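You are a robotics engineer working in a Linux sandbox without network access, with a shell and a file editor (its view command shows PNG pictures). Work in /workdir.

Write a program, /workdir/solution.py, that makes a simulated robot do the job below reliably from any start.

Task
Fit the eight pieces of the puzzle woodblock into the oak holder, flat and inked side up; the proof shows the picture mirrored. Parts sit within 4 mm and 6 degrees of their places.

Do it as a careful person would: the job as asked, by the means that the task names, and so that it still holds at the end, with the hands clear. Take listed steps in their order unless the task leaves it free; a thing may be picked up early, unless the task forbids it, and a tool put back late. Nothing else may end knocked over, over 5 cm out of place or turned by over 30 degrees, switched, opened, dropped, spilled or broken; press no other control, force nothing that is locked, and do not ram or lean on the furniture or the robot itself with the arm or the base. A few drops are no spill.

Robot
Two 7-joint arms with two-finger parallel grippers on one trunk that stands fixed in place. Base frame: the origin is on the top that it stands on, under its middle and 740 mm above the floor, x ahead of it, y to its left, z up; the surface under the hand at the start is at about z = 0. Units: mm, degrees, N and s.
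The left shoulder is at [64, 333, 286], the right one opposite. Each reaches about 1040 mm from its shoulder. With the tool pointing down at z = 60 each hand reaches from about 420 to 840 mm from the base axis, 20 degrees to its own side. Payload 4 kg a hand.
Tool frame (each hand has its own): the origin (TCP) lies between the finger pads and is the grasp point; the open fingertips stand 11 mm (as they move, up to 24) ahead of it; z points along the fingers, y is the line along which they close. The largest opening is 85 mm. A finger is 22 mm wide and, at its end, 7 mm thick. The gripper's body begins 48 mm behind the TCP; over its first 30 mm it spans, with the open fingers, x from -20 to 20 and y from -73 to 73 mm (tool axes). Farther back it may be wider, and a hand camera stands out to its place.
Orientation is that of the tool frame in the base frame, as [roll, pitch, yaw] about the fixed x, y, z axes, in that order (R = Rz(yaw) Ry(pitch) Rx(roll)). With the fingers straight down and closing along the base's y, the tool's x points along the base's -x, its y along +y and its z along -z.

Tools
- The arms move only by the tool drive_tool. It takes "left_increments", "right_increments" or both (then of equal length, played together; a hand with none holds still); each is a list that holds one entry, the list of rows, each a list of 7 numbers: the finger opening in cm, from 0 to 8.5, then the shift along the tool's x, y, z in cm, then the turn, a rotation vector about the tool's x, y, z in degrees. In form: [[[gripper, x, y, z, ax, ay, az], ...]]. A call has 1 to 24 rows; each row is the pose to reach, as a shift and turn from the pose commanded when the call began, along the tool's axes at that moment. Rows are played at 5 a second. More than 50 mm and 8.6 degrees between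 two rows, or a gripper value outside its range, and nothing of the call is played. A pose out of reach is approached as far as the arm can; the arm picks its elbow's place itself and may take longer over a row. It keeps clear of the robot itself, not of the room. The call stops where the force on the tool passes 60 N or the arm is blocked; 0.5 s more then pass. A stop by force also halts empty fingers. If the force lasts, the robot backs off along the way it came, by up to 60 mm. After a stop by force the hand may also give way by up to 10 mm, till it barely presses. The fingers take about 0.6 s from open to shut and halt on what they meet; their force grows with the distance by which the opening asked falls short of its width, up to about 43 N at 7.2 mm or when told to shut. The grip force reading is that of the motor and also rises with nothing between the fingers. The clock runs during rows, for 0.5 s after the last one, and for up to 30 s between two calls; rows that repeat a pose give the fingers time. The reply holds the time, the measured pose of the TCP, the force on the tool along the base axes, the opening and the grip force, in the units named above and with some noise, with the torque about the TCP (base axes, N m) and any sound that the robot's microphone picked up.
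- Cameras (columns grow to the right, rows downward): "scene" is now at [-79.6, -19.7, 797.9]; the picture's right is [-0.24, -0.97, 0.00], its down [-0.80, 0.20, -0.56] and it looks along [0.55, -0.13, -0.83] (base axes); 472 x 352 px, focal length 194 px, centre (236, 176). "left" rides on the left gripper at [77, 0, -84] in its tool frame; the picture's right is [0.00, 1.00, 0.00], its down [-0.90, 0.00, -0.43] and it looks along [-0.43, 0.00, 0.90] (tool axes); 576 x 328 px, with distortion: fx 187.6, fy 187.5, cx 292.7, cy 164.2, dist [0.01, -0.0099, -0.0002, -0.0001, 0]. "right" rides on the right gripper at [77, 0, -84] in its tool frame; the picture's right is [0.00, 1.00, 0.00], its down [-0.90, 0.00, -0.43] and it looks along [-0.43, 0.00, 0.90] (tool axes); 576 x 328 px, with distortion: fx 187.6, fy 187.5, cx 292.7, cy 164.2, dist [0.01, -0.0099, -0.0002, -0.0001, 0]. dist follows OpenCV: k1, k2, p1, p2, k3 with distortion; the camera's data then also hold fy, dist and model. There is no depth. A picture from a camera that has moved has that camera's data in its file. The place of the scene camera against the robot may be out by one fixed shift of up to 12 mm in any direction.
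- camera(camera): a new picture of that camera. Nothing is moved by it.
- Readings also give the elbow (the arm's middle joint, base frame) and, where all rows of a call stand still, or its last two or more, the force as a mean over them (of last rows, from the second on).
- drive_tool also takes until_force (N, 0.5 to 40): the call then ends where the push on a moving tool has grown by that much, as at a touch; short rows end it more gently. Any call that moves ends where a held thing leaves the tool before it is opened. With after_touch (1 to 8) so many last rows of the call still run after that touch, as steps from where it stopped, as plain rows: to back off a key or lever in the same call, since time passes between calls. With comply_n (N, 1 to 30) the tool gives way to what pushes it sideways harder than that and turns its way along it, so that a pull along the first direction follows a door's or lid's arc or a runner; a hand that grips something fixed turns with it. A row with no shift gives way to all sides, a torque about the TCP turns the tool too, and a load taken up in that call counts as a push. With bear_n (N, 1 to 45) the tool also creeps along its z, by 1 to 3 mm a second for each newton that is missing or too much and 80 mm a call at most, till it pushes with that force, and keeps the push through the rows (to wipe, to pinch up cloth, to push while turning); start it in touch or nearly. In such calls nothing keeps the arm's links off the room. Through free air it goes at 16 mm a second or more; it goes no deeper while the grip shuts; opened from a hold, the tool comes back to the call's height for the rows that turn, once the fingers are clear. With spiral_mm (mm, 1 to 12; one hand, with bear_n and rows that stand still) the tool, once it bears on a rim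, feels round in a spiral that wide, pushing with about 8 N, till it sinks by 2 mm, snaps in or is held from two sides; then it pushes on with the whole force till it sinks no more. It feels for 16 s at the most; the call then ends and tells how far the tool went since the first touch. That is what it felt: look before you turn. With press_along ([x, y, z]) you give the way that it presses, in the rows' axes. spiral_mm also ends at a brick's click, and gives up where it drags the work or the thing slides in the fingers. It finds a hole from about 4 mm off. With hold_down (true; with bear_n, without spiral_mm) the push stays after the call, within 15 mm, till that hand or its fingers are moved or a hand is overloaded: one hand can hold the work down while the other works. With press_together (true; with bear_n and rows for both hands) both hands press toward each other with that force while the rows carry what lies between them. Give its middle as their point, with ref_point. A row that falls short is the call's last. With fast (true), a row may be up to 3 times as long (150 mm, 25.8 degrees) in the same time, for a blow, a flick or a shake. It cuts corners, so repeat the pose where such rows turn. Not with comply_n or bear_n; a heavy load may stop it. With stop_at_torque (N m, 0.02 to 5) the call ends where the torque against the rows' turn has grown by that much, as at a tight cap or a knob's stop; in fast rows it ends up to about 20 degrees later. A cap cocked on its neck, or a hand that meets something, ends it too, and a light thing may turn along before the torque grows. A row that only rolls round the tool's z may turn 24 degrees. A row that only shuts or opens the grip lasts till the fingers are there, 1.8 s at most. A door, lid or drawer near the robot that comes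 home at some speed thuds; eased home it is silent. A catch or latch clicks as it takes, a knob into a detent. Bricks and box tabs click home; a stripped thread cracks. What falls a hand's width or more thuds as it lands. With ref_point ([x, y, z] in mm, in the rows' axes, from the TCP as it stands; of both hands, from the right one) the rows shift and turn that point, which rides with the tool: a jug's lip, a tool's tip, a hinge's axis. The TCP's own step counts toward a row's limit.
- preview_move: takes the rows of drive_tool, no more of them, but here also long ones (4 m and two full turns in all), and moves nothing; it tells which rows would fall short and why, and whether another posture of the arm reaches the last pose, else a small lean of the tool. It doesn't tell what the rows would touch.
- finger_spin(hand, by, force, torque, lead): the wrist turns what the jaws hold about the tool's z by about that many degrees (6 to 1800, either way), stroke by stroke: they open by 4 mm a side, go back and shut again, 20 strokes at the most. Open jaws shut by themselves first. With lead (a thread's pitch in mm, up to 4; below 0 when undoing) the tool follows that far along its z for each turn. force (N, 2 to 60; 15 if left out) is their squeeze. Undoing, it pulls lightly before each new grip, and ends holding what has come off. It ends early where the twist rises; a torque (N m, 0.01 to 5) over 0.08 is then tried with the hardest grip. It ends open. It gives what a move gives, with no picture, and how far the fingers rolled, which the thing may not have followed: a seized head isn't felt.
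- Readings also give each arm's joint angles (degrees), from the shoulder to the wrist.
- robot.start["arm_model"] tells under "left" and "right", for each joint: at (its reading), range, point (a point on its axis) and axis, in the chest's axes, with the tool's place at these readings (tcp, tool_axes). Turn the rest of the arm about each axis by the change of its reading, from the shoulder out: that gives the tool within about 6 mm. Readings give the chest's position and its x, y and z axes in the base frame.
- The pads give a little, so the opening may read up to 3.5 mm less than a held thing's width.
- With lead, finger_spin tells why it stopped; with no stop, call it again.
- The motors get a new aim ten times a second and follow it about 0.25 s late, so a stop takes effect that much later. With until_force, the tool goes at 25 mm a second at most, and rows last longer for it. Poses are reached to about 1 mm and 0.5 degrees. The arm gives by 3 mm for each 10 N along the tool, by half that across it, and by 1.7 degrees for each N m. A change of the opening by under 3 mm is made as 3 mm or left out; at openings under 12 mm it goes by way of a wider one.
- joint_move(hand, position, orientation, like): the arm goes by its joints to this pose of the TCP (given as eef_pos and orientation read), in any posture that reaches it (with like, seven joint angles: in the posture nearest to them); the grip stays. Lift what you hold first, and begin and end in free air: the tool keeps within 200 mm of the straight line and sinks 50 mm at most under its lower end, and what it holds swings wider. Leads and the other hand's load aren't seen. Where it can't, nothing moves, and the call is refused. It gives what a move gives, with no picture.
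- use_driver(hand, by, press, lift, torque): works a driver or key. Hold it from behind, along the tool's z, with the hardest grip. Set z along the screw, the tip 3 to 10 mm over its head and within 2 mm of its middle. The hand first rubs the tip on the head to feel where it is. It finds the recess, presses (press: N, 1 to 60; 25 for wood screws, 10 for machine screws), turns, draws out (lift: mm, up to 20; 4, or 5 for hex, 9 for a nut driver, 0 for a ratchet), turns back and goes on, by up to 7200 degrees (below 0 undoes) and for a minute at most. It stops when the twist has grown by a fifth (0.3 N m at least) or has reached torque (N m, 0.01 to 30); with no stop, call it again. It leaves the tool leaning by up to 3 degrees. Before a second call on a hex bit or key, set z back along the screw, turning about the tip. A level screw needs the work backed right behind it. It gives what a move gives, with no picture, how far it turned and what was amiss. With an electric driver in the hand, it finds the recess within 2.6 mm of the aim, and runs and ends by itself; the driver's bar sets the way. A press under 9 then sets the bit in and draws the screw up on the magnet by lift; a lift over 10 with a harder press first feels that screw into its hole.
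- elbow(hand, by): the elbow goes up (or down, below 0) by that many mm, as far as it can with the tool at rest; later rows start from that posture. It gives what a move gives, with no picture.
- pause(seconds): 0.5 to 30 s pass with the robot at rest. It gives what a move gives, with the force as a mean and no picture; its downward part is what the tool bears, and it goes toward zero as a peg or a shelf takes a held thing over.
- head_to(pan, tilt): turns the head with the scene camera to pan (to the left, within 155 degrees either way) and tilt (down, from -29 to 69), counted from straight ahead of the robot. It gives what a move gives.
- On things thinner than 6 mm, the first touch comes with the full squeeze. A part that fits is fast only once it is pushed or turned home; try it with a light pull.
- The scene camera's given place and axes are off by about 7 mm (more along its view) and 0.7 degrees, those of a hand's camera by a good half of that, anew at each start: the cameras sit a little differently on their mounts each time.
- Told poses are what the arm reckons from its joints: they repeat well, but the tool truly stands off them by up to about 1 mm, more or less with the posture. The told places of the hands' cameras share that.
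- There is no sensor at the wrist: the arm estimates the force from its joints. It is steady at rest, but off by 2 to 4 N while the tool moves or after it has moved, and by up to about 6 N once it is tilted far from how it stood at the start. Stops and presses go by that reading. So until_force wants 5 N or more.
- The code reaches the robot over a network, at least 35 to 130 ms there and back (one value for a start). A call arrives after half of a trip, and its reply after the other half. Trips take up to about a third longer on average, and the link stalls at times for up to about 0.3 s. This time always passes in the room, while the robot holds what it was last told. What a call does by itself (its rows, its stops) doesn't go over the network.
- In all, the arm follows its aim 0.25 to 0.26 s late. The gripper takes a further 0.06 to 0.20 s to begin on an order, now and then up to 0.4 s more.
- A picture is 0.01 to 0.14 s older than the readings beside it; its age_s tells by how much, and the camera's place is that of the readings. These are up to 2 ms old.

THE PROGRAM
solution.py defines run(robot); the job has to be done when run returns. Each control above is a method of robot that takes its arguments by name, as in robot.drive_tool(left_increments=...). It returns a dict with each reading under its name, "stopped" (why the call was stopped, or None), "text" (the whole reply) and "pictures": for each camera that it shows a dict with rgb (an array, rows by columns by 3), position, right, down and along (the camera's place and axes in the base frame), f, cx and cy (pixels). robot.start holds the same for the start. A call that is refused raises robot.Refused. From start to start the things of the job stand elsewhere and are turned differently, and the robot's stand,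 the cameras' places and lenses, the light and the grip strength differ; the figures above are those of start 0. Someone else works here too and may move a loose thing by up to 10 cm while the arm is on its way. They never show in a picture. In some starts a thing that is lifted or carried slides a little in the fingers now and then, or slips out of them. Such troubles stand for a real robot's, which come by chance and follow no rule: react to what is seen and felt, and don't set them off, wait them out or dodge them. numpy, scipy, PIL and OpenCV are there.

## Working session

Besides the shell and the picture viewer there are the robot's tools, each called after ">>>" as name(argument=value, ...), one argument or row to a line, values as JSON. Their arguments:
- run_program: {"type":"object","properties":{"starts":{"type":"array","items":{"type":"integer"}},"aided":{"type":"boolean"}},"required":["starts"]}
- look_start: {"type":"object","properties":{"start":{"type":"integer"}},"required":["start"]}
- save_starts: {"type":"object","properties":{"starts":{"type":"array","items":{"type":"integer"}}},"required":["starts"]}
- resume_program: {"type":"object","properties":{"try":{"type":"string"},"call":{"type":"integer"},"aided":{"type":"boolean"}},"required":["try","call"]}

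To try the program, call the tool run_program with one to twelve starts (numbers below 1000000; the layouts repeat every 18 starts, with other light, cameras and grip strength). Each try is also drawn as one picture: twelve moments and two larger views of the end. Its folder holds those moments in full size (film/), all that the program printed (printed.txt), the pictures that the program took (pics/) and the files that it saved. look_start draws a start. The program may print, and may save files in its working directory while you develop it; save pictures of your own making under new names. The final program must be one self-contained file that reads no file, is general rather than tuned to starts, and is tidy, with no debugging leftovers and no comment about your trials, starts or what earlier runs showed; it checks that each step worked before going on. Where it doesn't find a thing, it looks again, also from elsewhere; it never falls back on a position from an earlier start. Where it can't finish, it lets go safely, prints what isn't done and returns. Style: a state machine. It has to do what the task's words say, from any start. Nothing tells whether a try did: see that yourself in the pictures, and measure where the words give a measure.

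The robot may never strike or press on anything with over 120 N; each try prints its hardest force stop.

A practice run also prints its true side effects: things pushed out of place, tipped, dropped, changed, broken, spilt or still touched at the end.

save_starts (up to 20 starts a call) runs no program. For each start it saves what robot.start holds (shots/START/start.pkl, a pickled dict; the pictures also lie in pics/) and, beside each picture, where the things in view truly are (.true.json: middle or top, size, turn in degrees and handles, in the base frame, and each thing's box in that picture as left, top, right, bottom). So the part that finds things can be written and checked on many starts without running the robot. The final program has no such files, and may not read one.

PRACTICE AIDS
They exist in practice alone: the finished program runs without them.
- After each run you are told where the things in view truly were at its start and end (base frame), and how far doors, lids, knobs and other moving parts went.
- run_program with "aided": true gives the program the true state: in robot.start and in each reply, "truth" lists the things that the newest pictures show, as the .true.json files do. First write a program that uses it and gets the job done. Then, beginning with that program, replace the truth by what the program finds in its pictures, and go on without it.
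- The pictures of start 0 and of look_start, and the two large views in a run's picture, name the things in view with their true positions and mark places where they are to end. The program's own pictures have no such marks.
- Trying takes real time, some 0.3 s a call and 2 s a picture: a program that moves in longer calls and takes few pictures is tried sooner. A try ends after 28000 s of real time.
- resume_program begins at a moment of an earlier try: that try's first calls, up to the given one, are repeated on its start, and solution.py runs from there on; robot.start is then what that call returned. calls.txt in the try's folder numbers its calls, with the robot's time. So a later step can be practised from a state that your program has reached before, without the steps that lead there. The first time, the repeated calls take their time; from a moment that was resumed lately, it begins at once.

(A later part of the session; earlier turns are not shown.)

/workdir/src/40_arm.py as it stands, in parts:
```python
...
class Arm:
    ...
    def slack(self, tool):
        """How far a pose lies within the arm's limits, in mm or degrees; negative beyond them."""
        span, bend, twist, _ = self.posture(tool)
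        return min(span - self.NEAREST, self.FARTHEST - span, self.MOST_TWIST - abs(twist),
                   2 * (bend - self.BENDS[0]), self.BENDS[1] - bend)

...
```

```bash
            return np.r_[6 * np.maximum(wall_gap - walls, 0), 6 * np.maximum(0.1 - others, 0),
                         (pose - wanted) * self.lever * (1, 1, 3)]
        return self.solve(misfits)


class Workplace:
    """What is known of the things on the table, and where the hands may go."""

    def __init__(self, arms, holder, proof, board):
        self.arms, self.holder, self.proof, self.board = arms, holder, proof, board
        self.loose, self.fitted, self.hints = {}, {}, {colour: [] for colour in PIECES}

    def beyond_holder(self, points):
        return (np.abs(carry_points(inverse(self.holder.pose), points)[..., :2]) - np.array(HOLDER_SIZE) / 2).max(-1)

    def room(self, tool, opening, load=None):
        """Least spare distance of the hand and its load from the proof, the robot and the ground off the board."""
        spheres = hand_spheres(opening)
        if load is not None:
            spheres = np.vstack([spheres, np.column_stack([load, np.zeros(len(load))])])
        points = carry_points(tool, spheres[:, :3])
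        posts = [(arm.shoulder[:2], 58) for arm in self.arms] + [((15, 0), 68)]
        gaps = [self.proof.distance(points) - 15, np.maximum(190 - self.board.distance(points), points[:, 2] - 230)]
        gaps += [np.linalg.norm(points[:, :2] - middle, axis=1) - radius for middle, radius in posts]
        return float((np.min(gaps, axis=0) - spheres[:, 3]).min())

    def ease(self, arm, tools, opening):
        """The least margin of reach and room over these poses; negative where one can't be taken."""
        slack = min(arm.slack(tool) for tool in tools)
        return slack if slack < 0 else min(slack, *(self.room(tool, opening) for tool in tools))

    def finger_gap(self, body, grasp, tool):
        """Least gap of the fingers from the holder and the other pieces; negative where they would hit."""
        points = carry_points(tool, grasp.fingers())
        others = [self.holder, *self.fitted.values(), *self.loose.values()]
        gaps = [np.maximum(other.distance(points) - 2, 4 * (points[:, 2] - other.top_at(points)))
                for other in others if other.shape is not body.shape]
        return float(min(np.min(gaps), 4 * (points[:, 2].min() - 2)))

    def picking_ease(self, arm, body, grasp):
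        tool = body.pose @ grasp.tool
        ease = self.ease(arm, [tool, backed(tool, STANDOFF), raised(tool, CARRY_Z)], grasp.opening)
        return ease if ease < 0 else min(ease, 4 * self.finger_gap(body, grasp, tool))

    def fitting_ease(self, arm, shape, grasp):
        if grasp.roll or abs(grasp.lean) > 20:
            return -1.0
        tool = self.holder.pose @ home_of(shape) @ grasp.tool
        return self.ease(arm, [tool, raised(tool, STANDOFF)], grasp.width) - 8

    def route(self, arm, goal, load=None):
        """Row poses of a free way to the goal: straight, else by way of the board's middle, else high."""
        def inward(tool):
            local = carry_points(inverse(self.board.pose), tool[:3, 3])
            return arm.within_reach(rigid(self.board.pose[:3, :3] @ (0, -20 - local[1], 0)) @ tool)

        def high(tool):
            return arm.within_reach(raised(tool, max(0, PARK_Z - tool[2, 3])))

        least_room = min(0, self.room(arm.aim, arm.grip or arm.opening, load) - 1)
        for stops in ([], [inward(arm.aim)], [inward(goal)], [inward(arm.aim), inward(goal)],
                      [high(goal)], [high(arm.aim)], [high(arm.aim), high(goal)],
                      [inward(arm.aim), high(inward(arm.aim)), high(inward(goal)), inward(goal)]):
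            poses = arm.path(stops + [goal], 40 if load is None else 28)
            if all(arm.NEAREST - 4 < arm.posture(pose)[0] < arm.FARTHEST + 6
                   and self.room(pose, arm.grip or arm.opening, load) >= least_room for pose in poses):
                return poses
        raise Setback(f"the {arm.name} arm has no free way")

    def vantage(self, arm, point, height, twist):
        """(cost, pose) of the best pose from which the hand's camera sees a point, or None."""
        radius, bearing = arm.polar(point)
        options = []
        for turn, shift in itertools.product(range(-135, 136, 15), range(-180, 181, 20)):
            tool = arm.upright(radius + shift, bearing, point[2] + height, turn)
            x, y, _ = carry_points(inverse(tool), point)
            ahead, aside = (x - 77) / (height + 84), y / (height + 84)
            if radius + shift > 100 and -1.1 < ahead < 0.1 and abs(aside) < 0.9:
                options.append((abs(turn - twist) / 45 + ((ahead + 0.3) / 0.25) ** 2 + (aside / 0.4) ** 2, tool))
        return next((option for option in sorted(options, key=lambda option: option[0])
                     if self.ease(arm, [option[1]], 85) > 12), None)
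E
cat > src/60_track.py <<'E'


# ---------------------------------------------------------------- tracking

FLAT, FREE = (10, 10, 0.01, 0.01, 0.01, 10), (10, 10, 6, 12, 12, 10)
NEAR_REACHES, WIDE_REACHES = (5, 2.5, 0, 0), (12, 8, 5, 3, 1.5, 0, 0)
GOOD_FIT, FAIR_FIT = 0.75, 0.55


def tilted_ways(pose, by=14):
    return [pose @ rigid(turn=turn) for turn in ((by, 0, 0), (-by, 0, 0), (0, by, 0), (0, -by, 0))]


def find_piece(view, shape, place, covers):
    """Searches round a place for the piece, lying level or tilted; returns (merit, body)."""
    guesses = [pose for _, pose in matches(view, shape, place, 45, BOARD_Z + THICKNESS, 3)]
    best = best_fit(view, shape, guesses, FREE, WIDE_REACHES, covers)
    if guesses and best[0] < 0.85:
        start = guesses[0] if best[1] is None else levelled(best[1].pose)
        best = max(best, best_fit(view, shape, tilted_ways(start), FREE, WIDE_REACHES, covers), key=lambda fit: fit[0])
    return best


def settle(view, body, covers):
    """A piece that lies level on the board or the table, within what can be seen, is taken to lie just so."""
    for height in (BOARD_Z + THICKNESS, THICKNESS):
        if np.abs(body.rim()[:, 2] - height).max() < 2.5:
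            body.pose = levelled(body.pose, height)
            adjust([(view, body)], {body: FLAT}, (2, 0, 0), covers)


def sightings(view, shape, work):
    """Places on or near the board that show a piece's colour; the proof's patches are left out."""
    card = np.float32(view.project(work.proof.corners()))
    return [place for place in blobs(view, shape, BOARD_Z + THICKNESS)
            if work.board.distance(place) < 140 and cv2.pointPolygonTest(card, view.project(place).tolist(), False) < 0]


def observe(view, work):
    """Brings the loose pieces near the hand up to date, and notes where the others may be."""
    def near(place):
        return np.linalg.norm(place[:2] - view.tool[:2, 3]) < 120 + view.tool[2, 3]

    seen = set()
    for colour, shape in PIECES.items():
        if colour in work.fitted:
            continue
        old, places, best = work.loose.get(colour), sightings(view, shape, work), (0, None)
        if old is not None and near(old.place):
            best = best_fit(view, shape, [old.pose], FREE, NEAR_REACHES)
        for place in filter(near, places):
            if best[0] < GOOD_FIT:
                best = max(best, find_piece(view, shape, place, ()), key=lambda fit: fit[0])
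        if best[0] > FAIR_FIT:
            settle(view, best[1], ())
            work.loose[colour], work.hints[colour] = best[1], []
            seen.add(colour)
            continue
        if old is not None:
            pixels = view.project(carry_points(old.pose, shape.interior))[None]
            shown = sample(view.clear(), pixels)
            if near(old.place) and shown.mean() > 0.4 and (sample(view.mask(colour), pixels) * shown).mean() < 0.2:
                del work.loose[colour]
        if colour not in work.loose:
            work.hints[colour] = places + work.hints[colour]
    return seen


def find_holder(view, last, half, covers=()):
    """The holder's pose in a hand's picture, turned like its last pose; None if it doesn't show."""
    merit, body = best_fit(view, HOLDER, [last], FLAT, (8, 4, 2, 0), covers)
    if merit < GOOD_FIT:
        guesses = [pose @ level(0, 0, 0, 180 * (abs(wrap(yaw_of(pose) - yaw_of(last))) > 90))
                   for _, pose in matches(view, HOLDER, last[:3, 3], half, RIM_Z, 2)]
        for guess in guesses:
            moved = [Body(cover.shape, guess @ inverse(last) @ cover.pose) if cover.place[2] < SEATED_Z + 1 else cover
                     for cover in covers]
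            merit, body = max((merit, body), best_fit(view, HOLDER, [guess], FLAT, WIDE_REACHES, moved),
                              key=lambda fit: fit[0])
    return body.pose if merit > FAIR_FIT else None


def shift_holder(work, pose):
    motion = pose @ inverse(work.holder.pose)
    for body in (work.holder, *work.fitted.values()):
        body.pose = motion @ body.pose


def track_holder(view, work, covers=()):
    """Fits the holder and the pieces in it to a hand's picture; False if the holder doesn't show."""
    fitted = list(work.fitted.values())
    pose = find_holder(view, work.holder.pose, 130, [*fitted, *covers])
    if pose is None:
        return False
    shift_holder(work, pose)
    doubts = {view: (1, 1, 1, 0.25, 0.25, 0.25), **{body: (0.7, 0.7, 0.01, 0.01, 0.01, 0.7) for body in fitted}}
    adjust([(view, body) for body in (work.holder, *fitted)], doubts, (3, 0, 0), [*fitted, *covers])
    return True


def true_tool(view):
    """The tool's pose as the picture's own deviation has it."""
    return view.camera() @ inverse(view.told @ view.lens.pose) @ view.tool


def track_held(view, shape, in_hand):
    """The piece in the fingers, or None if it isn't seen there."""
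    guess = true_tool(view) @ in_hand
    merit, body = best_fit(view, shape, [guess], (3, 3, 1, 1, 1, 3), (6, 3, 0, 0))
    if merit < GOOD_FIT:
        merit, body = max((merit, body), best_fit(view, shape, [guess, *tilted_ways(guess)], FREE, (20, *WIDE_REACHES)),
                          key=lambda fit: fit[0])
    return body if merit > FAIR_FIT else None


def in_place(body, holder):
    """Whether a piece lies flat on the holder's floor, at its place."""
    offset = inverse(holder.pose @ home_of(body.shape)) @ body.pose
    return (np.abs(body.rim()[:, 2] - SEATED_Z).max() < 2.5 and np.linalg.norm(offset[:2, 3]) < 3.5
            and abs(yaw_of(offset)) < 5)
E
cat > src/70_job.py <<'E'


# ----------------------------------------------------------------- the job

class State(Enum):
    SURVEY = auto()
    CHOOSE = auto()
    FIND = auto()
    PICK = auto()
    CARRY = auto()
    INSERT = auto()
    VERIFY = auto()
    SET_ASIDE = auto()
    RECOVER = auto()
    INSPECT = auto()
    FINISH = auto()
    DONE = auto()


class Job:
    """The state machine: each state is the method of its name and returns the next state."""

    MOST_SETBACKS, MOST_STEPS = 8, 400

    def __init__(self, robot):
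        self.robot = robot
        self.arms = [Arm(robot, "left"), Arm(robot, "right")]
        self.head_lens = Lens(robot.start["pictures"]["scene"]["rgb"])
        self.work = self.arm = self.colour = self.grasp = self.in_hand = self.released = None
        self.setbacks = dict.fromkeys([None, *FITTING], 0)
        self.tried, self.stations, self.visited = [], [], []
        self.inspected = False

    def run(self):
        state = State.SURVEY
        for step in itertools.count():
            if state is State.DONE:
                return
            if step == self.MOST_STEPS:
                state = State.FINISH
            try:
                state = getattr(self, state.name.lower())()
            except (Setback, self.robot.Refused) as trouble:
                print(f"{state.name} {self.colour or ''}: {trouble}")
                self.setbacks[self.colour] += 1
                hopeless = self.work is None or self.setbacks[self.colour] > self.MOST_SETBACKS + 2
                state = State.FINISH if hopeless else State.RECOVER

    # Shared steps.

    @property
    def shape(self):
        return PIECES[self.colour]

    def held(self):
        return Body(self.shape, self.arm.pose @ self.in_hand)

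    def travel(self, goal):
        load = None if self.in_hand is None else carry_points(self.in_hand, self.shape.points[::6])
        self.arm.follow(self.work.route(self.arm, goal, load))
        self.arm.raise_elbow()

    def park(self):
        if self.arm is not None:
            self.travel(self.arm.park_pose())
            self.arm = None

    def use(self, arm):
        """Hands the work over to this arm; the other waits out of its way."""
        if arm is not self.arm:
            self.park()
            self.arm = arm
        if not arm.lens.calibrated:
            self.calibrate()

    def view_from_above(self, point, height, twist):
        vantage = self.work.vantage(self.arm, point, height, twist)
        if vantage is None:
            raise Setback(f"the {self.arm.name} camera can't be brought there")
        self.arm.grip = 85.0
        self.travel(vantage[1])
        return self.arm.look()

    def look_at(self, point, height):
        """A hand's picture of a point, by the arm that suits it best; None if neither gets there."""
        options = []
        for arm in self.arms:
            vantage = self.work.vantage(arm, point, height, arm.twist)
            if vantage is not None:
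                awkward = max(0, abs(arm.polar(point)[0] - 470) - 200) / 10
                options.append((vantage[0] + awkward + 4 * (arm is not self.arm) + 4 * (not arm.lens.calibrated), arm))
        if not options:
            return None
        self.use(min(options, key=lambda option: option[0])[1])
        return self.view_from_above(point, height, self.arm.twist)

    def head_view(self):
        return View(self.robot.camera(camera="scene")["pictures"]["scene"], self.head_lens)

    def calibrate(self):
        """Learns how the hand's camera sits on its mount, from pictures of the holder from several sides."""
        work, lens, views = self.work, self.arm.lens, []
        first = not any(arm.lens.calibrated for arm in self.arms)
        for height, twist in ((160, 0), (100, 90), (130, 0), (100, -90)):
            view = self.view_from_above(work.holder.place, height, twist)
            pose = find_holder(view, work.holder.pose, 160, list(work.fitted.values()))
            if pose is None:
                self.sight_holder()
                raise Setback("the holder is not where it was seen")
            bias = pose[:3, 3] - work.holder.place
            if first and not views and np.linalg.norm(bias) < 45:
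                work.proof.pose, work.board.pose = rigid(bias) @ work.proof.pose, rigid(bias) @ work.board.pose
            shift_holder(work, pose)
            views.append(view)
        holder = Body(HOLDER, work.holder.pose)
        doubts = {lens: (5, 5, 5, 0.4, 0.4, 0.4), holder: FLAT, **{view: (0.3, 0.3, 0.3, 0.1, 0.1, 0.1) for view in views}}
        edges = adjust([(view, holder) for view in views], doubts, WIDE_REACHES, list(work.fitted.values()))
        if min(measured.support() for measured in edges) < FAIR_FIT or max(
                np.linalg.norm(view.pose[:3, 3]) for view in views) > 2:
            lens.pose = np.eye(4)
            raise Setback("the pictures of the holder don't agree")
        lens.calibrated = True
        shift_holder(work, holder.pose)
        for view in views[::2]:
            observe(view, work)

    def sight_holder(self):
        """Looks for a holder that has gone astray with the head camera."""
        self.park()
        last = self.work.holder.pose
        for _, pose in matches(self.head_view(), HOLDER, last[:3, 3], 300, RIM_Z, 1):
            shift_holder(self.work, pose @ level(0, 0, 0, 180 * (abs(wrap(yaw_of(pose) - yaw_of(last))) > 90)))

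    def best_grasp(self, body, may_set_aside=True, may_fit=True):
        """(cost, arm, grasp, whether it also serves to fit the piece) of the best way to take it, or None."""
        def strain(ease):
            return 0.15 * max(0.0, 25 - ease)

        best, colour = None, body.shape.colour
        for grasp, arm in sorted(itertools.product(GRASPS[colour], self.arms), key=lambda pair: pair[0].cost):
            if best is not None and grasp.cost > best[0]:
                break
            ease = self.work.picking_ease(arm, body, grasp)
            if ease < 0:
                continue
            cost = grasp.cost + strain(ease) + 2 * (arm is not self.arm) + 3 * (not arm.lens.calibrated)
            cost += abs(arm.posture(body.pose @ grasp.tool)[2] - arm.twist) / 120
            cost += sum(3 * (other is grasp) + 3 * (other.lean == grasp.lean) for by, other in self.tried if by is arm)
            ways = [(cost + 10 + 4 * self.asides, False)] if may_set_aside else []
            ease = self.work.fitting_ease(arm, body.shape, grasp)
            if may_fit and ease >= 0:
                ways.append((cost + strain(ease) + 0.9 * abs(grasp.lean) + 4 * bool(grasp.lean), True))
            for total, fits in ways:
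                if best is None or total < best[0]:
                    best = (total, arm, grasp, fits)
        return best

    def see_held(self, view):
        body = track_held(view, self.shape, self.in_hand) if self.arm.opening > 12 else None
        if body is None:
            raise Setback("the piece is not seen in the fingers")
        self.in_hand = inverse(true_tool(view)) @ body.pose
        return body

    def see_over_holder(self):
        """Measures the held piece against the holder; returns it with the pocket it is to go in."""
        view = self.arm.look()
        if not track_holder(view, self.work, [self.see_held(view)]):
            raise Setback("the holder is not seen under the piece")
        return self.see_held(view), Pocket(self.shape, self.work.holder, self.work.fitted.values())

    def in_pocket(self, body):
        offset = inverse(self.work.holder.pose) @ body.pose
        return np.array([*offset[:2, 3], yaw_of(offset)])

    def aim_for(self, body, pose, bottom):
        """The aim that brings the held piece, level, to this pose in the holder, with its bottom so high."""
        goal = self.work.holder.pose @ level(pose[0], pose[1], bottom + THICKNESS - RIM_Z, pose[2])
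        return goal @ inverse(body.pose) @ self.arm.aim

    def let_go(self):
        """Opens the fingers a little and draws them back; notes where the piece was left."""
        self.released = self.held().pose
        self.arm.set_grip(self.arm.opening + 9)
        self.in_hand = None
        self.arm.move(backed(self.arm.aim, 14), step=5)
        self.arm.grip = 85.0 if self.arm.aim[2, 2] < -0.99 else self.arm.grip
        self.arm.move(self.arm.within_reach(raised(self.arm.aim, 50)))

    def put_down(self):
        """Lowers the held piece till it rests on what lies below, and lets go of it."""
        for _ in range(3):
            bottom = self.held().rim()[:, 2].min() - THICKNESS
            if bottom < 1 or (self.arm.feel(raised(self.arm.aim, -bottom - 2), 7) < BOARD_Z + 4):
                break
        self.let_go()
        self.work.loose[self.colour] = Body(self.shape, self.released)

    # States.

    def survey(self):
        """Clears the head camera's view and finds the holder, the proof and the board."""
        for arm in self.arms:
            lifted = raised(arm.aim, max(0, PARK_Z - arm.aim[2, 3]))
            arm.follow(arm.path([lifted, arm.park_pose()], 40))
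            arm.raise_elbow()
        for gaze in (None, (0, 60), (35, 58), (-35, 58), (0, 40)):
            if gaze:
                self.robot.head_to(pan=gaze[0], tilt=gaze[1])
            view = self.head_view()
            for score, pose in matches(view, HOLDER, np.array([420.0, 0.0]), 480, RIM_Z, 1):
                proof = Proof.find(view, pose[:3, 3]) if score > 0.5 else None
                if proof is not None:
                    upside_down = abs(wrap(yaw_of(pose) - yaw_of(proof.pose))) > 90
                    holder = Body(HOLDER, pose @ level(0, 0, 0, 180 * upside_down))
                    self.work = Workplace(self.arms, holder, proof, Board(view, holder))
                    self.work.hints = {colour: sightings(view, shape, self.work) for colour, shape in PIECES.items()}
                    return State.CHOOSE
        raise Setback("the holder and the proof were not found")

    def choose(self):
        """Takes up the next piece; one that lies on the holder comes first."""
        waiting = [colour for colour in FITTING
                   if colour not in self.work.fitted and self.setbacks[colour] < self.MOST_SETBACKS]
        if not waiting:
            self.colour = None
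            return State.FINISH if self.inspected or self.setbacks[None] > 3 else State.INSPECT
        in_the_way = [colour for colour in waiting
                      if colour in self.work.loose and self.work.beyond_holder(self.work.loose[colour].rim()).min() < -8]
        colour = (in_the_way + waiting)[0]
        if colour != self.colour:
            self.tried, self.asides = [], 0
        self.colour, self.its_turn, self.inspected = colour, colour == waiting[0], False
        self.stations, self.visited = None, []
        return State.FIND

    def find(self):
        """Looks where the piece was sighted, then with the head camera, then all over the board."""
        work, hints = self.work, self.work.hints[self.colour]
        if self.colour in work.loose:
            return State.PICK
        while hints and any(np.linalg.norm(hints[0] - place) < 30 for place in self.visited):
            hints.pop(0)
        if hints:
            place, height = hints.pop(0), 120
        elif self.stations is None:
            self.park()
            view = self.head_view()
            hints += sightings(view, self.shape, work)
            self.stations = sorted(work.board.grid(170, 45), key=lambda place: min(
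                arm.polar(place)[0] for arm in self.arms))
            return State.FIND
        elif self.stations:
            place, height = self.stations.pop(0) + (0, 0, THICKNESS), 170
        else:
            self.setbacks[self.colour] += 3
            raise Setback("the piece was not found")
        if height < 170:
            self.visited.append(place)
        view = self.look_at(place, height)
        if view is not None:
            observe(view, work)
        return State.FIND

    def pick(self):
        """Looks from just above the grasp, goes down round the piece, looks again, grips and lifts."""
        work = self.work
        choice = self.best_grasp(work.loose[self.colour], may_fit=self.its_turn)
        if choice is None:
            del work.loose[self.colour]
            raise Setback("there is no way to grasp the piece")
        _, arm, grasp, fits = choice
        self.use(arm)
        if self.colour not in work.loose:
            return State.FIND
        self.tried.append((arm, grasp))
        arm.grip = grasp.opening
        self.travel(backed(work.loose[self.colour].pose @ grasp.tool, STANDOFF))

        if self.colour not in observe(arm.look(), work):
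            work.loose.pop(self.colour, None)
            self.tried.pop()
            raise Setback("the piece is not where it was")
        body = work.loose[self.colour]
        goal = body.pose @ grasp.tool
        off = inverse(arm.aim) @ backed(goal, STANDOFF)
        if (np.linalg.norm(off[:3, 3]) > 15 or np.linalg.norm(turn_of(off)) > 10
                or work.picking_ease(arm, body, grasp) < 0):
            self.tried.pop()
            return State.PICK
        arm.move(backed(goal, 22))
        if arm.feel(goal, 8) > 1.5 and arm.feel(goal, 8) > 1.5:
            del work.loose[self.colour]
            raise Setback("the fingers met something on their way down")

        there = track_held(arm.look(), self.shape, inverse(arm.pose) @ body.pose)
        if there is None or np.linalg.norm(there.rim() - body.rim(), axis=1).max() > 6:
            work.hints[self.colour] = [work.loose.pop(self.colour).place]
            self.tried.pop()
            raise Setback("the piece has moved")
        arm.set_grip(0)
        del work.loose[self.colour]
        self.grasp, self.in_hand = grasp, inverse(arm.pose) @ body.pose
        if abs(arm.opening + 1.5 - grasp.width) > 5:
            raise Setback("the grip is not as wide as the piece")
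        arm.move(raised(arm.aim, CARRY_Z + THICKNESS - body.rim()[:, 2].min()), step=8)
        self.see_held(arm.look())
        self.tried.pop()
        return State.CARRY if fits else State.SET_ASIDE

    def carry(self):
        """Takes the piece, low over the board, to above its place."""
        goal = raised(self.work.holder.pose @ home_of(self.shape), CARRY_Z - FLOOR_Z) @ inverse(self.in_hand)
        if self.work.ease(self.arm, [goal], self.grasp.width) < 0:
            raise Setback("the piece can't be brought to its place as it is held")
        self.travel(goal)
        return State.INSERT

    def line_up(self, bottom):
        """Brings the held piece over its pocket, by eye, till it has room to go down."""
        for attempt in range(5):
            body, pocket = self.see_over_holder()
            entry = pocket.entry()
            room, goal = pocket.clearance(entry), self.aim_for(body, entry, bottom)
            if room < 0.2:
                raise Setback("the pocket is too tight")
            level_enough = np.ptp(body.rim()[:, 2]) < 3
            if level_enough and pocket.clearance(self.in_pocket(body)) > min(room - 0.35 - 0.1 * attempt, 1.6):
                return body, pocket
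            if self.work.ease(self.arm, [goal], self.grasp.width) < -4:
                raise Setback("the piece can't be brought to its place as it is held")
            self.arm.move(raised(goal, self.arm.aim[2, 3] - goal[2, 3]) if not level_enough else goal)
        raise Setback("the piece could not be lined up")

    def insert(self):
        """Lowers the piece till it or the fingers touch, slides it home and lets go."""
        arm, way = self.arm, FITTING[self.colour][0]
        body, pocket = self.line_up(HOVER_Z)
        if arm.feel(self.aim_for(body, self.in_pocket(body), RIM_Z + 3), 7) > 4:
            arm.move(raised(arm.aim, 8))
            raise Setback("the piece met a neighbour")
        body, pocket = self.line_up(RIM_Z + 3)
        for _ in range(2):
            arm.feel(raised(arm.aim, FLOOR_Z - 2.5 - (body.place[2] - THICKNESS)), 6, step=2)
            body, pocket = self.see_over_holder()
            bottom = body.rim()[:, 2] - THICKNESS
            tips = (body.pose @ inverse(self.in_hand) @ (0, 0, tip_ahead(arm.opening), 1))[2]
            if bottom.max() < RIM_Z - 0.7 or (tips < SEATED_Z + 1 and np.ptp(bottom) < 3):
                break
        else:
            arm.move(raised(arm.aim, 15))
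            raise Setback("the piece does not go down")
        arm.move(raised(arm.aim, 1))
        if any(way):
            seat = pocket.seat(way, 0.1 if bottom.max() < RIM_Z - 4 else 0.6)
            goal = self.aim_for(body, seat, 0)
            arm.move(raised(goal, arm.aim[2, 3] - goal[2, 3]), step=1.5)
        self.let_go()
        return State.VERIFY

    def verify(self):
        """Checks that the piece lies flat at its place."""
        work, view = self.work, self.arm.look()
        seated = levelled(self.released, SEATED_Z)
        work.loose[self.colour] = Body(self.shape, seated)
        if not track_holder(view, work, [work.loose[self.colour]]):
            raise Setback("the holder is not seen")
        merit, body = best_fit(view, self.shape, [seated], FREE, NEAR_REACHES)
        if merit < GOOD_FIT:
            merit, body = max((merit, body), best_fit(view, self.shape, [seated, raised(seated, 9)], FREE, WIDE_REACHES),
                              key=lambda fit: fit[0])
        if merit < FAIR_FIT:
            work.hints[self.colour] = [work.loose.pop(self.colour).place]
            raise Setback("the piece is not seen in the holder")
        work.loose[self.colour] = body
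        if not in_place(body, work.holder):
            raise Setback("the piece is not seated")
        body.pose = levelled(body.pose, SEATED_Z)
        adjust([(view, body)], {body: FLAT}, (2, 0, 0))
        work.fitted[self.colour] = work.loose.pop(self.colour)
        print(f"{self.colour} is fitted")
        return State.CHOOSE

    def set_aside(self):
        """Lays the piece on a free part of the board, where it can be taken anew."""
        work, arm, here = self.work, self.arm, self.held().pose
        spots = [level(*place[:2], BOARD_Z + THICKNESS, yaw_of(here) + turn)
                 for place in work.board.grid(25, 35) for turn in range(-180, 180, 30)]
        spots.sort(key=lambda spot: np.linalg.norm(spot[:2, 3] - here[:2, 3]) + abs(wrap(yaw_of(spot) - yaw_of(here)))
                   + np.linalg.norm(spot[:2, 3] - work.holder.place[:2]) / 2)
        self.asides += 1
        options = []
        for spot in spots:
            body, tool = Body(self.shape, spot), spot @ inverse(self.in_hand)
            rim = body.rim()
            if (work.board.distance(rim).max() > -15 or work.beyond_holder(rim).min() < 15
                    or any(other.distance(rim).min() < 15 for other in work.loose.values())
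                    or any(body.distance(place) < PIECES[colour].radius + 25 for colour, places in work.hints.items()
                           for place in places if colour != self.colour)
                    or work.ease(arm, [tool, backed(tool, STANDOFF), raised(tool, CARRY_Z)], self.grasp.opening) < 8
                    or work.finger_gap(body, self.grasp, tool) < 2):
                continue
            choice = self.best_grasp(body, may_set_aside=False)
            options.append(((choice[0] if choice else 100) + 0.05 * len(options), tool))
            if options[-1][0] < 5 or len(options) > 80:
                break
        if options:
            self.travel(raised(min(options, key=lambda option: option[0])[1], CARRY_Z - BOARD_Z))
            self.see_held(arm.look())
        self.put_down()
        return State.CHOOSE

    def recover(self):
        """Gets the hand empty and clear after a setback."""
        arm = self.arm
        if arm is None:
            return State.CHOOSE
        if self.in_hand is not None:
            body = self.held()
            arm.set_grip(0)
            if arm.opening > 12 and self.setbacks[self.colour] <= self.MOST_SETBACKS:
                arm.move(raised(arm.aim, max(0, CARRY_Z + THICKNESS - body.rim()[:, 2].min())), step=8)
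                if track_held(arm.look(), self.shape, self.in_hand) is not None:
                    return State.SET_ASIDE
            if arm.opening > 12:
                self.put_down()
            self.in_hand = None
            self.work.loose.pop(self.colour, None)
            self.work.hints[self.colour] = [np.array([*body.place[:2], BOARD_Z + THICKNESS])]
        if arm.aim[2, 3] < 90:
            arm.move(backed(arm.aim, 30))
        return State.CHOOSE

    def inspect(self):
        """Looks at the whole block; a piece that is out of place is taken up again."""
        work = self.work
        view = self.look_at(work.holder.place, 110)
        if view is None or not track_holder(view, work):
            self.sight_holder()
            raise Setback("the holder is not seen")
        for colour, fitted in list(work.fitted.items()):
            merit, body = best_fit(view, fitted.shape, [fitted.pose], FREE, NEAR_REACHES)
            if merit < 0.4 or not in_place(body, work.holder):
                print(f"{colour} is out of place")
                work.hints[colour] = [work.fitted.pop(colour).place]
                self.setbacks[colour] += 1
        self.inspected = True
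        return State.CHOOSE

    def finish(self):
        """Lets go of what is held, takes the hand away and tells what isn't done."""
        for step in (self.put_down, self.park)[self.in_hand is None:]:
            try:
                step()
            except (Setback, self.robot.Refused) as trouble:
                print(f"FINISH: {trouble}")
        missing = [colour for colour in FITTING if self.work is None or colour not in self.work.fitted]
        print("Not fitted: " + ", ".join(missing) if missing else "All eight pieces lie in the holder.")
        return State.DONE


def run(robot):
    Job(robot).run()
E
cat > src/90_dev.py <<'E'


# ---- development tail
import pickle, sys, traceback
np.set_printoptions(precision=2, suppress=True, linewidth=200)
class Recorder:
    def __init__(s, robot):
        s.r, s.start, s.Refused, s.log, s.t = robot, robot.start, robot.Refused, [], 0
    def __getattr__(s, name):
        def call(**kw):
            try: r = getattr(s.r, name)(**kw)
            except s.Refused as e:
                s.log.append((name, kw, str(e))); raise
            s.log.append((name, kw, dict(r))); s.t = r.get('t', s.t)
            if r.get('stopped'): print('      #%d stop: %s' % (len(s.log), r['stopped'][:150]))
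            return r
        return call
def trace(robot):
    g = globals()
    def spy(owner, name, show):
        f = owner[name] if isinstance(owner, dict) else getattr(owner, name)
        def w(*a, **k):
            r = f(*a, **k); m = show(r, *a, **k)
            if m: print('      #%d' % len(robot.log), name, m)
            return r
        if isinstance(owner, dict): owner[name] = w
        else: setattr(owner, name, w)
    def P(p): return '(%.1f %.1f %.1f yaw %.1f tilt %.1f)' % (*p[:3, 3], yaw_of(p), tilt_of(p))
    g['P'] = P
    def state(name):
        f = getattr(Job, name)
        def w(self):
            print('#%d t=%.0f %s %s %s' % (len(robot.log), robot.t, name.upper(), self.colour, self.arm.name if self.arm else '')); return f(self)
        setattr(Job, name, w)
    for st in State:
        if st is not State.DONE: state(st.name.lower())
    spy(g, 'best_fit', lambda r, v, sh, gs, d, re, *a: '%s n%d r%d merit %.2f %s' % (sh.colour, len(gs), re[0], r[0], P(r[1].pose) if r[1] else '') if r[0] < .85 and len(gs) else None)
    spy(g, 'observe', lambda r, v, w: ' '.join(c + P(w.loose[c].pose) for c in r) or '-')
    spy(Job, 'calibrate', lambda r, j: '%s %s %s holder %s' % (j.arm.name, j.arm.lens.pose[:3, 3], turn_of(j.arm.lens.pose), P(j.work.holder.pose)))
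    spy(Job, 'best_grasp', lambda r, j, b, may_set_aside=True, **k: may_set_aside and (r and 'cost %.1f %s lean %d roll %d w %.1f at %s fits %s twist %.0f' % (r[0], r[1].name, r[2].lean, r[2].roll, r[2].width, r[2].tool[:2, 3], r[3], r[1].posture(b.pose @ r[2].tool)[2]) or 'none'))
    def held(r, j, v):
        d = j.grasp.tool @ j.in_hand
        return None if np.abs(v.pose - np.eye(4)).max() > 0 else 'vs plan %s %s open %.1f' % (d[:3, 3], turn_of(d), j.arm.opening)
    spy(Job, 'see_held', held)
    def over(r, j):
        b, p = r; e = p.entry(); z = b.rim()[:, 2] - 18
        return 'at %s entry %s clear %.2f of %.2f bottom %.1f..%.1f holder %s' % (j.in_pocket(b) - p.home, e - p.home, p.clearance(j.in_pocket(b)), p.clearance(e), z.min(), z.max(), P(j.work.holder.pose))
    spy(Job, 'see_over_holder', over)
    spy(Pocket, 'seat', lambda r, p, *a: str(r - p.home))
    spy(Arm, 'feel', lambda r, a, *k, **kk: 'left %.1f z %.1f' % (r, a.pose[2, 3]))
    spy(g, 'in_place', lambda r, b, h: '%s %s %s z %.1f..%.1f' % (b.shape.colour, r, P(inverse(h.pose @ home_of(b.shape)) @ b.pose), b.rim()[:, 2].min(), b.rim()[:, 2].max()))
def run(robot):
    rec = Recorder(robot); trace(rec)
    try: Job(rec).run()
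    except Exception: traceback.print_exc(file=sys.stdout)
    finally:
        if not getattr(robot, 'replay', False): pickle.dump((dict(robot.start), rec.log), open('log.pkl', 'wb'))
E
cat > build.sh <<'E'
cd /workdir; cat src/00_head.py src/05_outlines.py src/[1-8]*.py > core.py; cat core.py src/90_dev.py > dev.py
if [ "$1" = clean ]; then cp core.py solution.py; else cp dev.py solution.py; fi
E
cat > replay.py <<'E'
import pickle,sys,glob,numpy as np
class End(BaseException): pass
class Fake:
    replay=True
    class Refused(Exception): pass
    def __init__(s,path,stop=None):
        s.start,s.log=pickle.load(open(path,'rb')); s.i=0; s.stop=stop or len(s.log)
    def __getattr__(s,name):
        def call(**kw):
            if s.i>=s.stop: raise End
            n,k,r=s.log[s.i]; s.i+=1
            if n!=name: print('DIVERGED',s.i,n,name); raise End
            if isinstance(r,str): raise s.Refused(r)
            return r
        return call
def path(run): return glob.glob(f'runs/{int(run):03d}_*/log.pkl')[0]
if __name__=='__main__':
    import dev
    try: dev.run(Fake(path(sys.argv[1])))
    except End: pass
E
sh build.sh
cat > t_plan.py <<'E'
from core import *
import pickle,time
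from truths import truth
class R: 
    class Refused(Exception): pass
for s in range(18):
    st=pickle.load(open(f'shots/{s}/start.pkl','rb')); T=truth(s); r=R(); r.start=st; j=Job(r)
    p=st['pictures']['scene']; v=View(p,Lens(p['rgb']))
    H=level(*T['holder']['centre'][:2],23,T['holder']['yaw']) if 'holder' in T else level(340,10,23,-90)
    h=Body(HOLDER,H); b=Board(v,h); b.pose=levelled(H@rigid((0,20,0)),9); b.half=np.array([390,135])
    w=j.work=Workplace(j.arms,h,Proof(levelled(H@rigid((100,247,0)),0)),b); j.asides=0
    for a in j.arms:
        if s<2: print(a.name,a.twist,np.round(a.posture(a.pose),1),a.elbow_z)
        a.lens.calibrated=True; a.twist=0; a.aim=a.park_pose()
    for n,sh in PIECES.items():
        if n in T: w.loose[n]=Body(sh,level(*T[n]['centre'][:2],27,T[n]['yaw'])@rigid((*-(sh.outline.max(0)+sh.outline.min(0))/2,0)))
    out=[]; t0=time.time()
    for n in FITTING:
        if n not in w.loose: out.append(n+'?'); continue
        c=j.best_grasp(w.loose[n])
        if c is None: out.append(n+':NONE')
        else:
            j.arm=c[1]; out.append(f"{n[:3]}:{c[1].name[0]}{c[0]:.0f}"+(f"/l{c[2].lean}" if c[2].lean else '')+(f"/r{c[2].roll}" if c[2].roll else '')+('' if c[3] else '/STAGE'))
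            try: w.route(c[1],backed(w.loose[n].pose@c[2].tool,45))
            except Setback: out.append('NOROUTE')
        del w.loose[n]
    print(s,' '.join(out),round(time.time()-t0,1))
E
python t_plan.py
```

```text
left -134.7 [ 569.2   75.5 -130.8  667.1] 666.7
right -141.0 [ 563.3   74.9 -155.2  669.8] 661.0
0 red:r19/l-20/r6/STAGE blu:r1 pin:r3 yel:r1 ora:r0 gre:r2 pur:r2 tea:r1 0.1
left -140.8 [ 582.6   82.7 -147.7  678.3] 675.1
right 136.4 [507.7  73.7 176.1 696.7] 619.9
1 red:r4 blu:l4 pin:l5 yel:l1 ora:l1 gre:r2 pur:r15/l10/STAGE tea:r2 0.2
2 red:l5 blu:l2 pin:l1 yel:l3 ora:l2 gre:l3 pur:r6 tea:l3 0.1
3 red:r8 blu:l3 pin:l1 yel:l1 ora:l0 gre:l12/l-10/STAGE pur:l16/l30/STAGE tea:l1 0.2
4 red:l5 blu:l2 pin:l1 yel:l5 ora:r2 gre:l3 pur:r7 tea:l3 0.1
5 red:l13/STAGE blu:r6 pin:r1 yel:r1 ora:r7 gre:l16/l-30/STAGE pur:l1 tea:l3 0.2
6 red:l6 blu:l4 pin:l4 yel:l3 ora:r3 gre:l4 pur:l15/l10/STAGE tea:r3 0.2
7 red:r3 blu:l5 pin:l0 yel:l4 ora:l1 gre:l3 pur:l1 tea:l2 0.1
8 red:r4 blu:r3 pin:r1 yel:r1 ora:r6 gre:r2 pur:r7 tea:r1 0.1
9 red:r3 blu:r1 pin:r1 yel:l4 ora:l1 gre:l2 pur:l1 tea:l3 0.1
10 red:r7 blu:l4 pin:l3 yel:r3 ora:r3 gre:r14/l-30/STAGE pur:l5 tea:l1 0.2
11 red:r4 blu:r1 pin:r1 yel:r4 ora:r2 gre:r3 pur:r14/l30/STAGE tea:r0 0.1
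12 red:l12/STAGE blu:l12/STAGE pin:r2 yel:l15/l-20/STAGE ora:l10/STAGE gre:l11/l-10/STAGE pur:l3 tea:l11/STAGE 0.4
13 red:r6 blu:r14/l-10/STAGE pin:r3 yel:r2 ora:l5 gre:l14/l-30/STAGE pur:l3 tea:l4 0.2
14 red:r4 blu:l5 pin:l3 yel:r3 ora:l7 gre:l13/l-20/STAGE pur:l1 tea:l2 0.2
15 red:r7 blu:l5 pin:l1 yel:l4 ora:l3 gre:l3 pur:l0 tea:l3 0.2
16 red:l3 blu:l4 pin:l2 yel:r4 ora:r0 gre:l14/l-20/STAGE pur:l2 tea:l2 0.1
17 red:r15/l-20/STAGE blu:r3 pin:r2 yel:l3 ora:r3 gre:r3 pur:r2 tea:r1 0.2
```

```bash
cd /workdir; export OMP_NUM_THREADS=1; python - <<'E'
s=open('src/40_arm.py').read()
s=s.replace("return min(span - self.NEAREST, self.FARTHEST - span, self.MOST_TWIST - abs(twist),","return min(span - self.NEAREST, (self.FARTHEST - span) / 3, self.MOST_TWIST - abs(twist),")
open('src/40_arm.py','w').write(s)
s=open('src/50_plan.py').read()
s=s.replace("grasp.width) - 8","grasp.width) - 5")
open('src/50_plan.py','w').write(s)
E
sh build.sh; python t_plan.py | tail -16
```

```text
2 red:l5 blu:l3 pin:l1 yel:l3 ora:l2 gre:l3 pur:r6 tea:l3 0.1
3 red:r8 blu:l4 pin:l2 yel:l1 ora:l0 gre:l12/l-10/STAGE pur:l17/l-20/STAGE tea:l1 0.2
4 red:l5 blu:l3 pin:l1 yel:l5 ora:l3 gre:l0 pur:r6 tea:l3 0.1
5 red:l13/STAGE blu:l6 pin:l2 yel:r4 ora:r7 gre:l16/l-30/STAGE pur:r3 tea:l5 0.3
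6 red:l8 blu:l3 pin:l4 yel:l3 ora:r4 gre:l3 pur:l15/l10/STAGE tea:l3 0.2
7 red:r5 blu:l4 pin:l0 yel:l3 ora:l1 gre:l3 pur:l0 tea:l2 0.1
8 red:r5 blu:r2 pin:r1 yel:r1 ora:r5 gre:r2 pur:r7 tea:r1 0.1
9 red:r5 blu:r1 pin:r1 yel:l3 ora:l0 gre:l2 pur:l1 tea:l2 0.1
10 red:r7 blu:l4 pin:l3 yel:r3 ora:r3 gre:l15/l-30/STAGE pur:l4 tea:l1 0.2
11 red:r3 blu:r1 pin:r1 yel:r4 ora:r2 gre:r3 pur:r16/l30/STAGE tea:r0 0.1
12 red:l12/STAGE blu:l12/STAGE pin:r2 yel:l15/l-20/STAGE ora:l10/STAGE gre:l11/l-10/STAGE pur:l3 tea:l11/STAGE 0.4
13 red:r6 blu:r14/l-10/STAGE pin:r3 yel:r3 ora:l4 gre:l14/l-30/STAGE pur:l3 tea:l3 0.2
14 red:r4 blu:l5 pin:l3 yel:l4 ora:l5 gre:l13/l-20/STAGE pur:l3 tea:l2 0.2
15 red:r8 blu:l4 pin:l1 yel:l3 ora:l2 gre:l2 pur:l0 tea:l2 0.2
16 red:l3 blu:l4 pin:l2 yel:r4 ora:r0 gre:l14/l-20/STAGE pur:l2 tea:l2 0.1
17 red:r16/l-30/STAGE blu:r2 pin:r1 yel:r4 ora:r1 gre:r3 pur:r2 tea:r1 0.1
```

>>> run_program(
  starts=[3],
  aided=true,
)

```text
start 3: the program ran to its end; ended at 528 s after 330 calls; force stops 0; side effects: woodblock ridge is still touched; picture: runs/008_start3/film.png
truly, at the start (base frame, mm): orange woodblock piece middle [377.0, 373.0, 18.0], turned -104.0 degrees; yellow woodblock piece middle [350.0, 212.0, 18.0], turned -143.0 degrees; pink woodblock piece middle [416.0, -191.0, 18.0], turned -82.0 degrees; green woodblock piece middle [278.0, 350.0, 18.0], turned -140.0 degrees; purple woodblock piece middle [479.0, -289.0, 18.0], turned 11.0 degrees; teal woodblock piece middle [459.0, 259.0, 18.0], turned -90.0 degrees; blue woodblock piece middle [213.0, -302.0, 16.0], turned -15.0 degrees; red woodblock piece middle [340.0, -372.0, 18.0], turned -10.0 degrees; woodblock proof middle [600.0, -90.0, 120.0], turned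 -90.0 degrees; woodblock work board middle [360.0, 10.0, 5.0], turned -90.0 degrees; oak block holder middle [340.0, 10.0, 16.0], turned -90.0 degrees
truly, at the end (base frame, mm): orange woodblock piece middle [377.0, 373.0, 18.0], turned -104.0 degrees; yellow woodblock piece middle [382.0, 58.0, 23.0], turned -90.0 degrees; pink woodblock piece middle [378.0, -29.0, 23.0], turned -90.0 degrees; green woodblock piece middle [354.0, 54.0, 23.0], turned -89.0 degrees; purple woodblock piece middle [344.0, -34.0, 58.0], turned -90.0 degrees; teal woodblock piece middle [459.0, 259.0, 18.0], turned -90.0 degrees; blue woodblock piece middle [213.0, -302.0, 16.0], turned -15.0 degrees; red woodblock piece middle [297.0, 55.0, 23.0], turned -90.0 degrees; oak block holder middle [340.0, 10.0, 16.0], turned -90.0 degrees; woodblock work board middle [360.0, 10.0, 5.0], turned -90.0 degrees; woodblock proof middle [600.0, -90.0, 120.0], turned -90.0 degrees; paint jar lid middle [688.0, 781.0, 160.0], turned 24.0 degrees; paint pail lid middle [778.0, 507.0, 171.0], turned 12.0 degrees; paint jar middle [688.0, 781.0, 125.0], turned 24.0 degrees
truly, parts that move: titanium white pail handle turns from -126 (shut) to 126 (open) degrees: 126 at the start, 126 to 126 on the way, 126 at the end
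long as t
      #323 feel left 16.1 z 55.7
      #324 see_held vs plan [2.83 1.15 7.69] [-4.06 15.77 -0.19] open 34.4
      #324 see_over_holder at [-2.02 -5.43  0.32] entry [-3.02 -5.53  0.06] clear 2.96 of 3.73 bottom 22.9..33.0 holder (341.1 10.5 23.0 yaw -90.2 tilt 0.0)
      #325 stop: stopped in row 3 (right hand): the force on the tool changed by as much as was asked; the commanded pose now lies on the row's line, as far along as t
      #325 feel left 15.5 z 55.7
      #326 see_held vs plan [2.53 1.12 7.15] [-4.96 17.49 -0.03] open 34.4
      #326 see_over_holder at [-2.07 -5.15  0.48] entry [-3.01 -5.54  0.06] clear 2.98 of 3.73 bottom 22.2..33.2 holder (340.9 10.5 23.0 yaw -90.2 tilt 0.0)
INSERT purple: the piece does not go down
#327 t=526 RECOVER purple right
#330 t=528 SET_ASIDE purple right
Traceback (most recent call last):
  File "solution.py", line 1500, in run
    try: Job(rec).run()
         ~~~~~~~~~~~~^^
  File "solution.py", line 1025, in run
    state = getattr(self, state.name.lower())()
  File "solution.py", line 1479, in w
    print('#%d t=%.0f %s %s %s' % (len(robot.log), robot.t, name.upper(), self.colour, self.arm.name if self.arm else '')); return f(self)
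                                                                                                                                   ~^^^^^^
  File "solution.py", line 1381, in set_aside
    or any(body.distance(place) < PIECES[colour].radius + 25 for colour, places in work.hints.items()
       ~~~^^^^^^^^^^^^^^^^^^^^^^^^^^^^^^^^^^^^^^^^^^^^^^^^^^^^^^^^^^^^^^^^^^^^^^^^^^^^^^^^^^^^^^^^^^^
  File "solution.py", line 1381, in <genexpr>
    or any(body.distance(place) < PIECES[colour].radius + 25 for colour, places in work.hints.items()
           ~~~~~~~~~~~~~^^^^^^^
  File "solution.py", line 211, in distance
    return self.shape.distance(carry_points(inverse(self.pose), points))
           ~~~~~~~~~~~~~~~~~~~^^^^^^^^^^^^^^^^^^^^^^^^^^^^^^^^^^^^^^^^^^
  File "solution.py", line 183, in distance
    found = ndimage.map_coordinates(self.field, [cells[..., 1], cells[..., 0]], order=1, mode="nearest")
RuntimeError: input and output rank must be > 0
```

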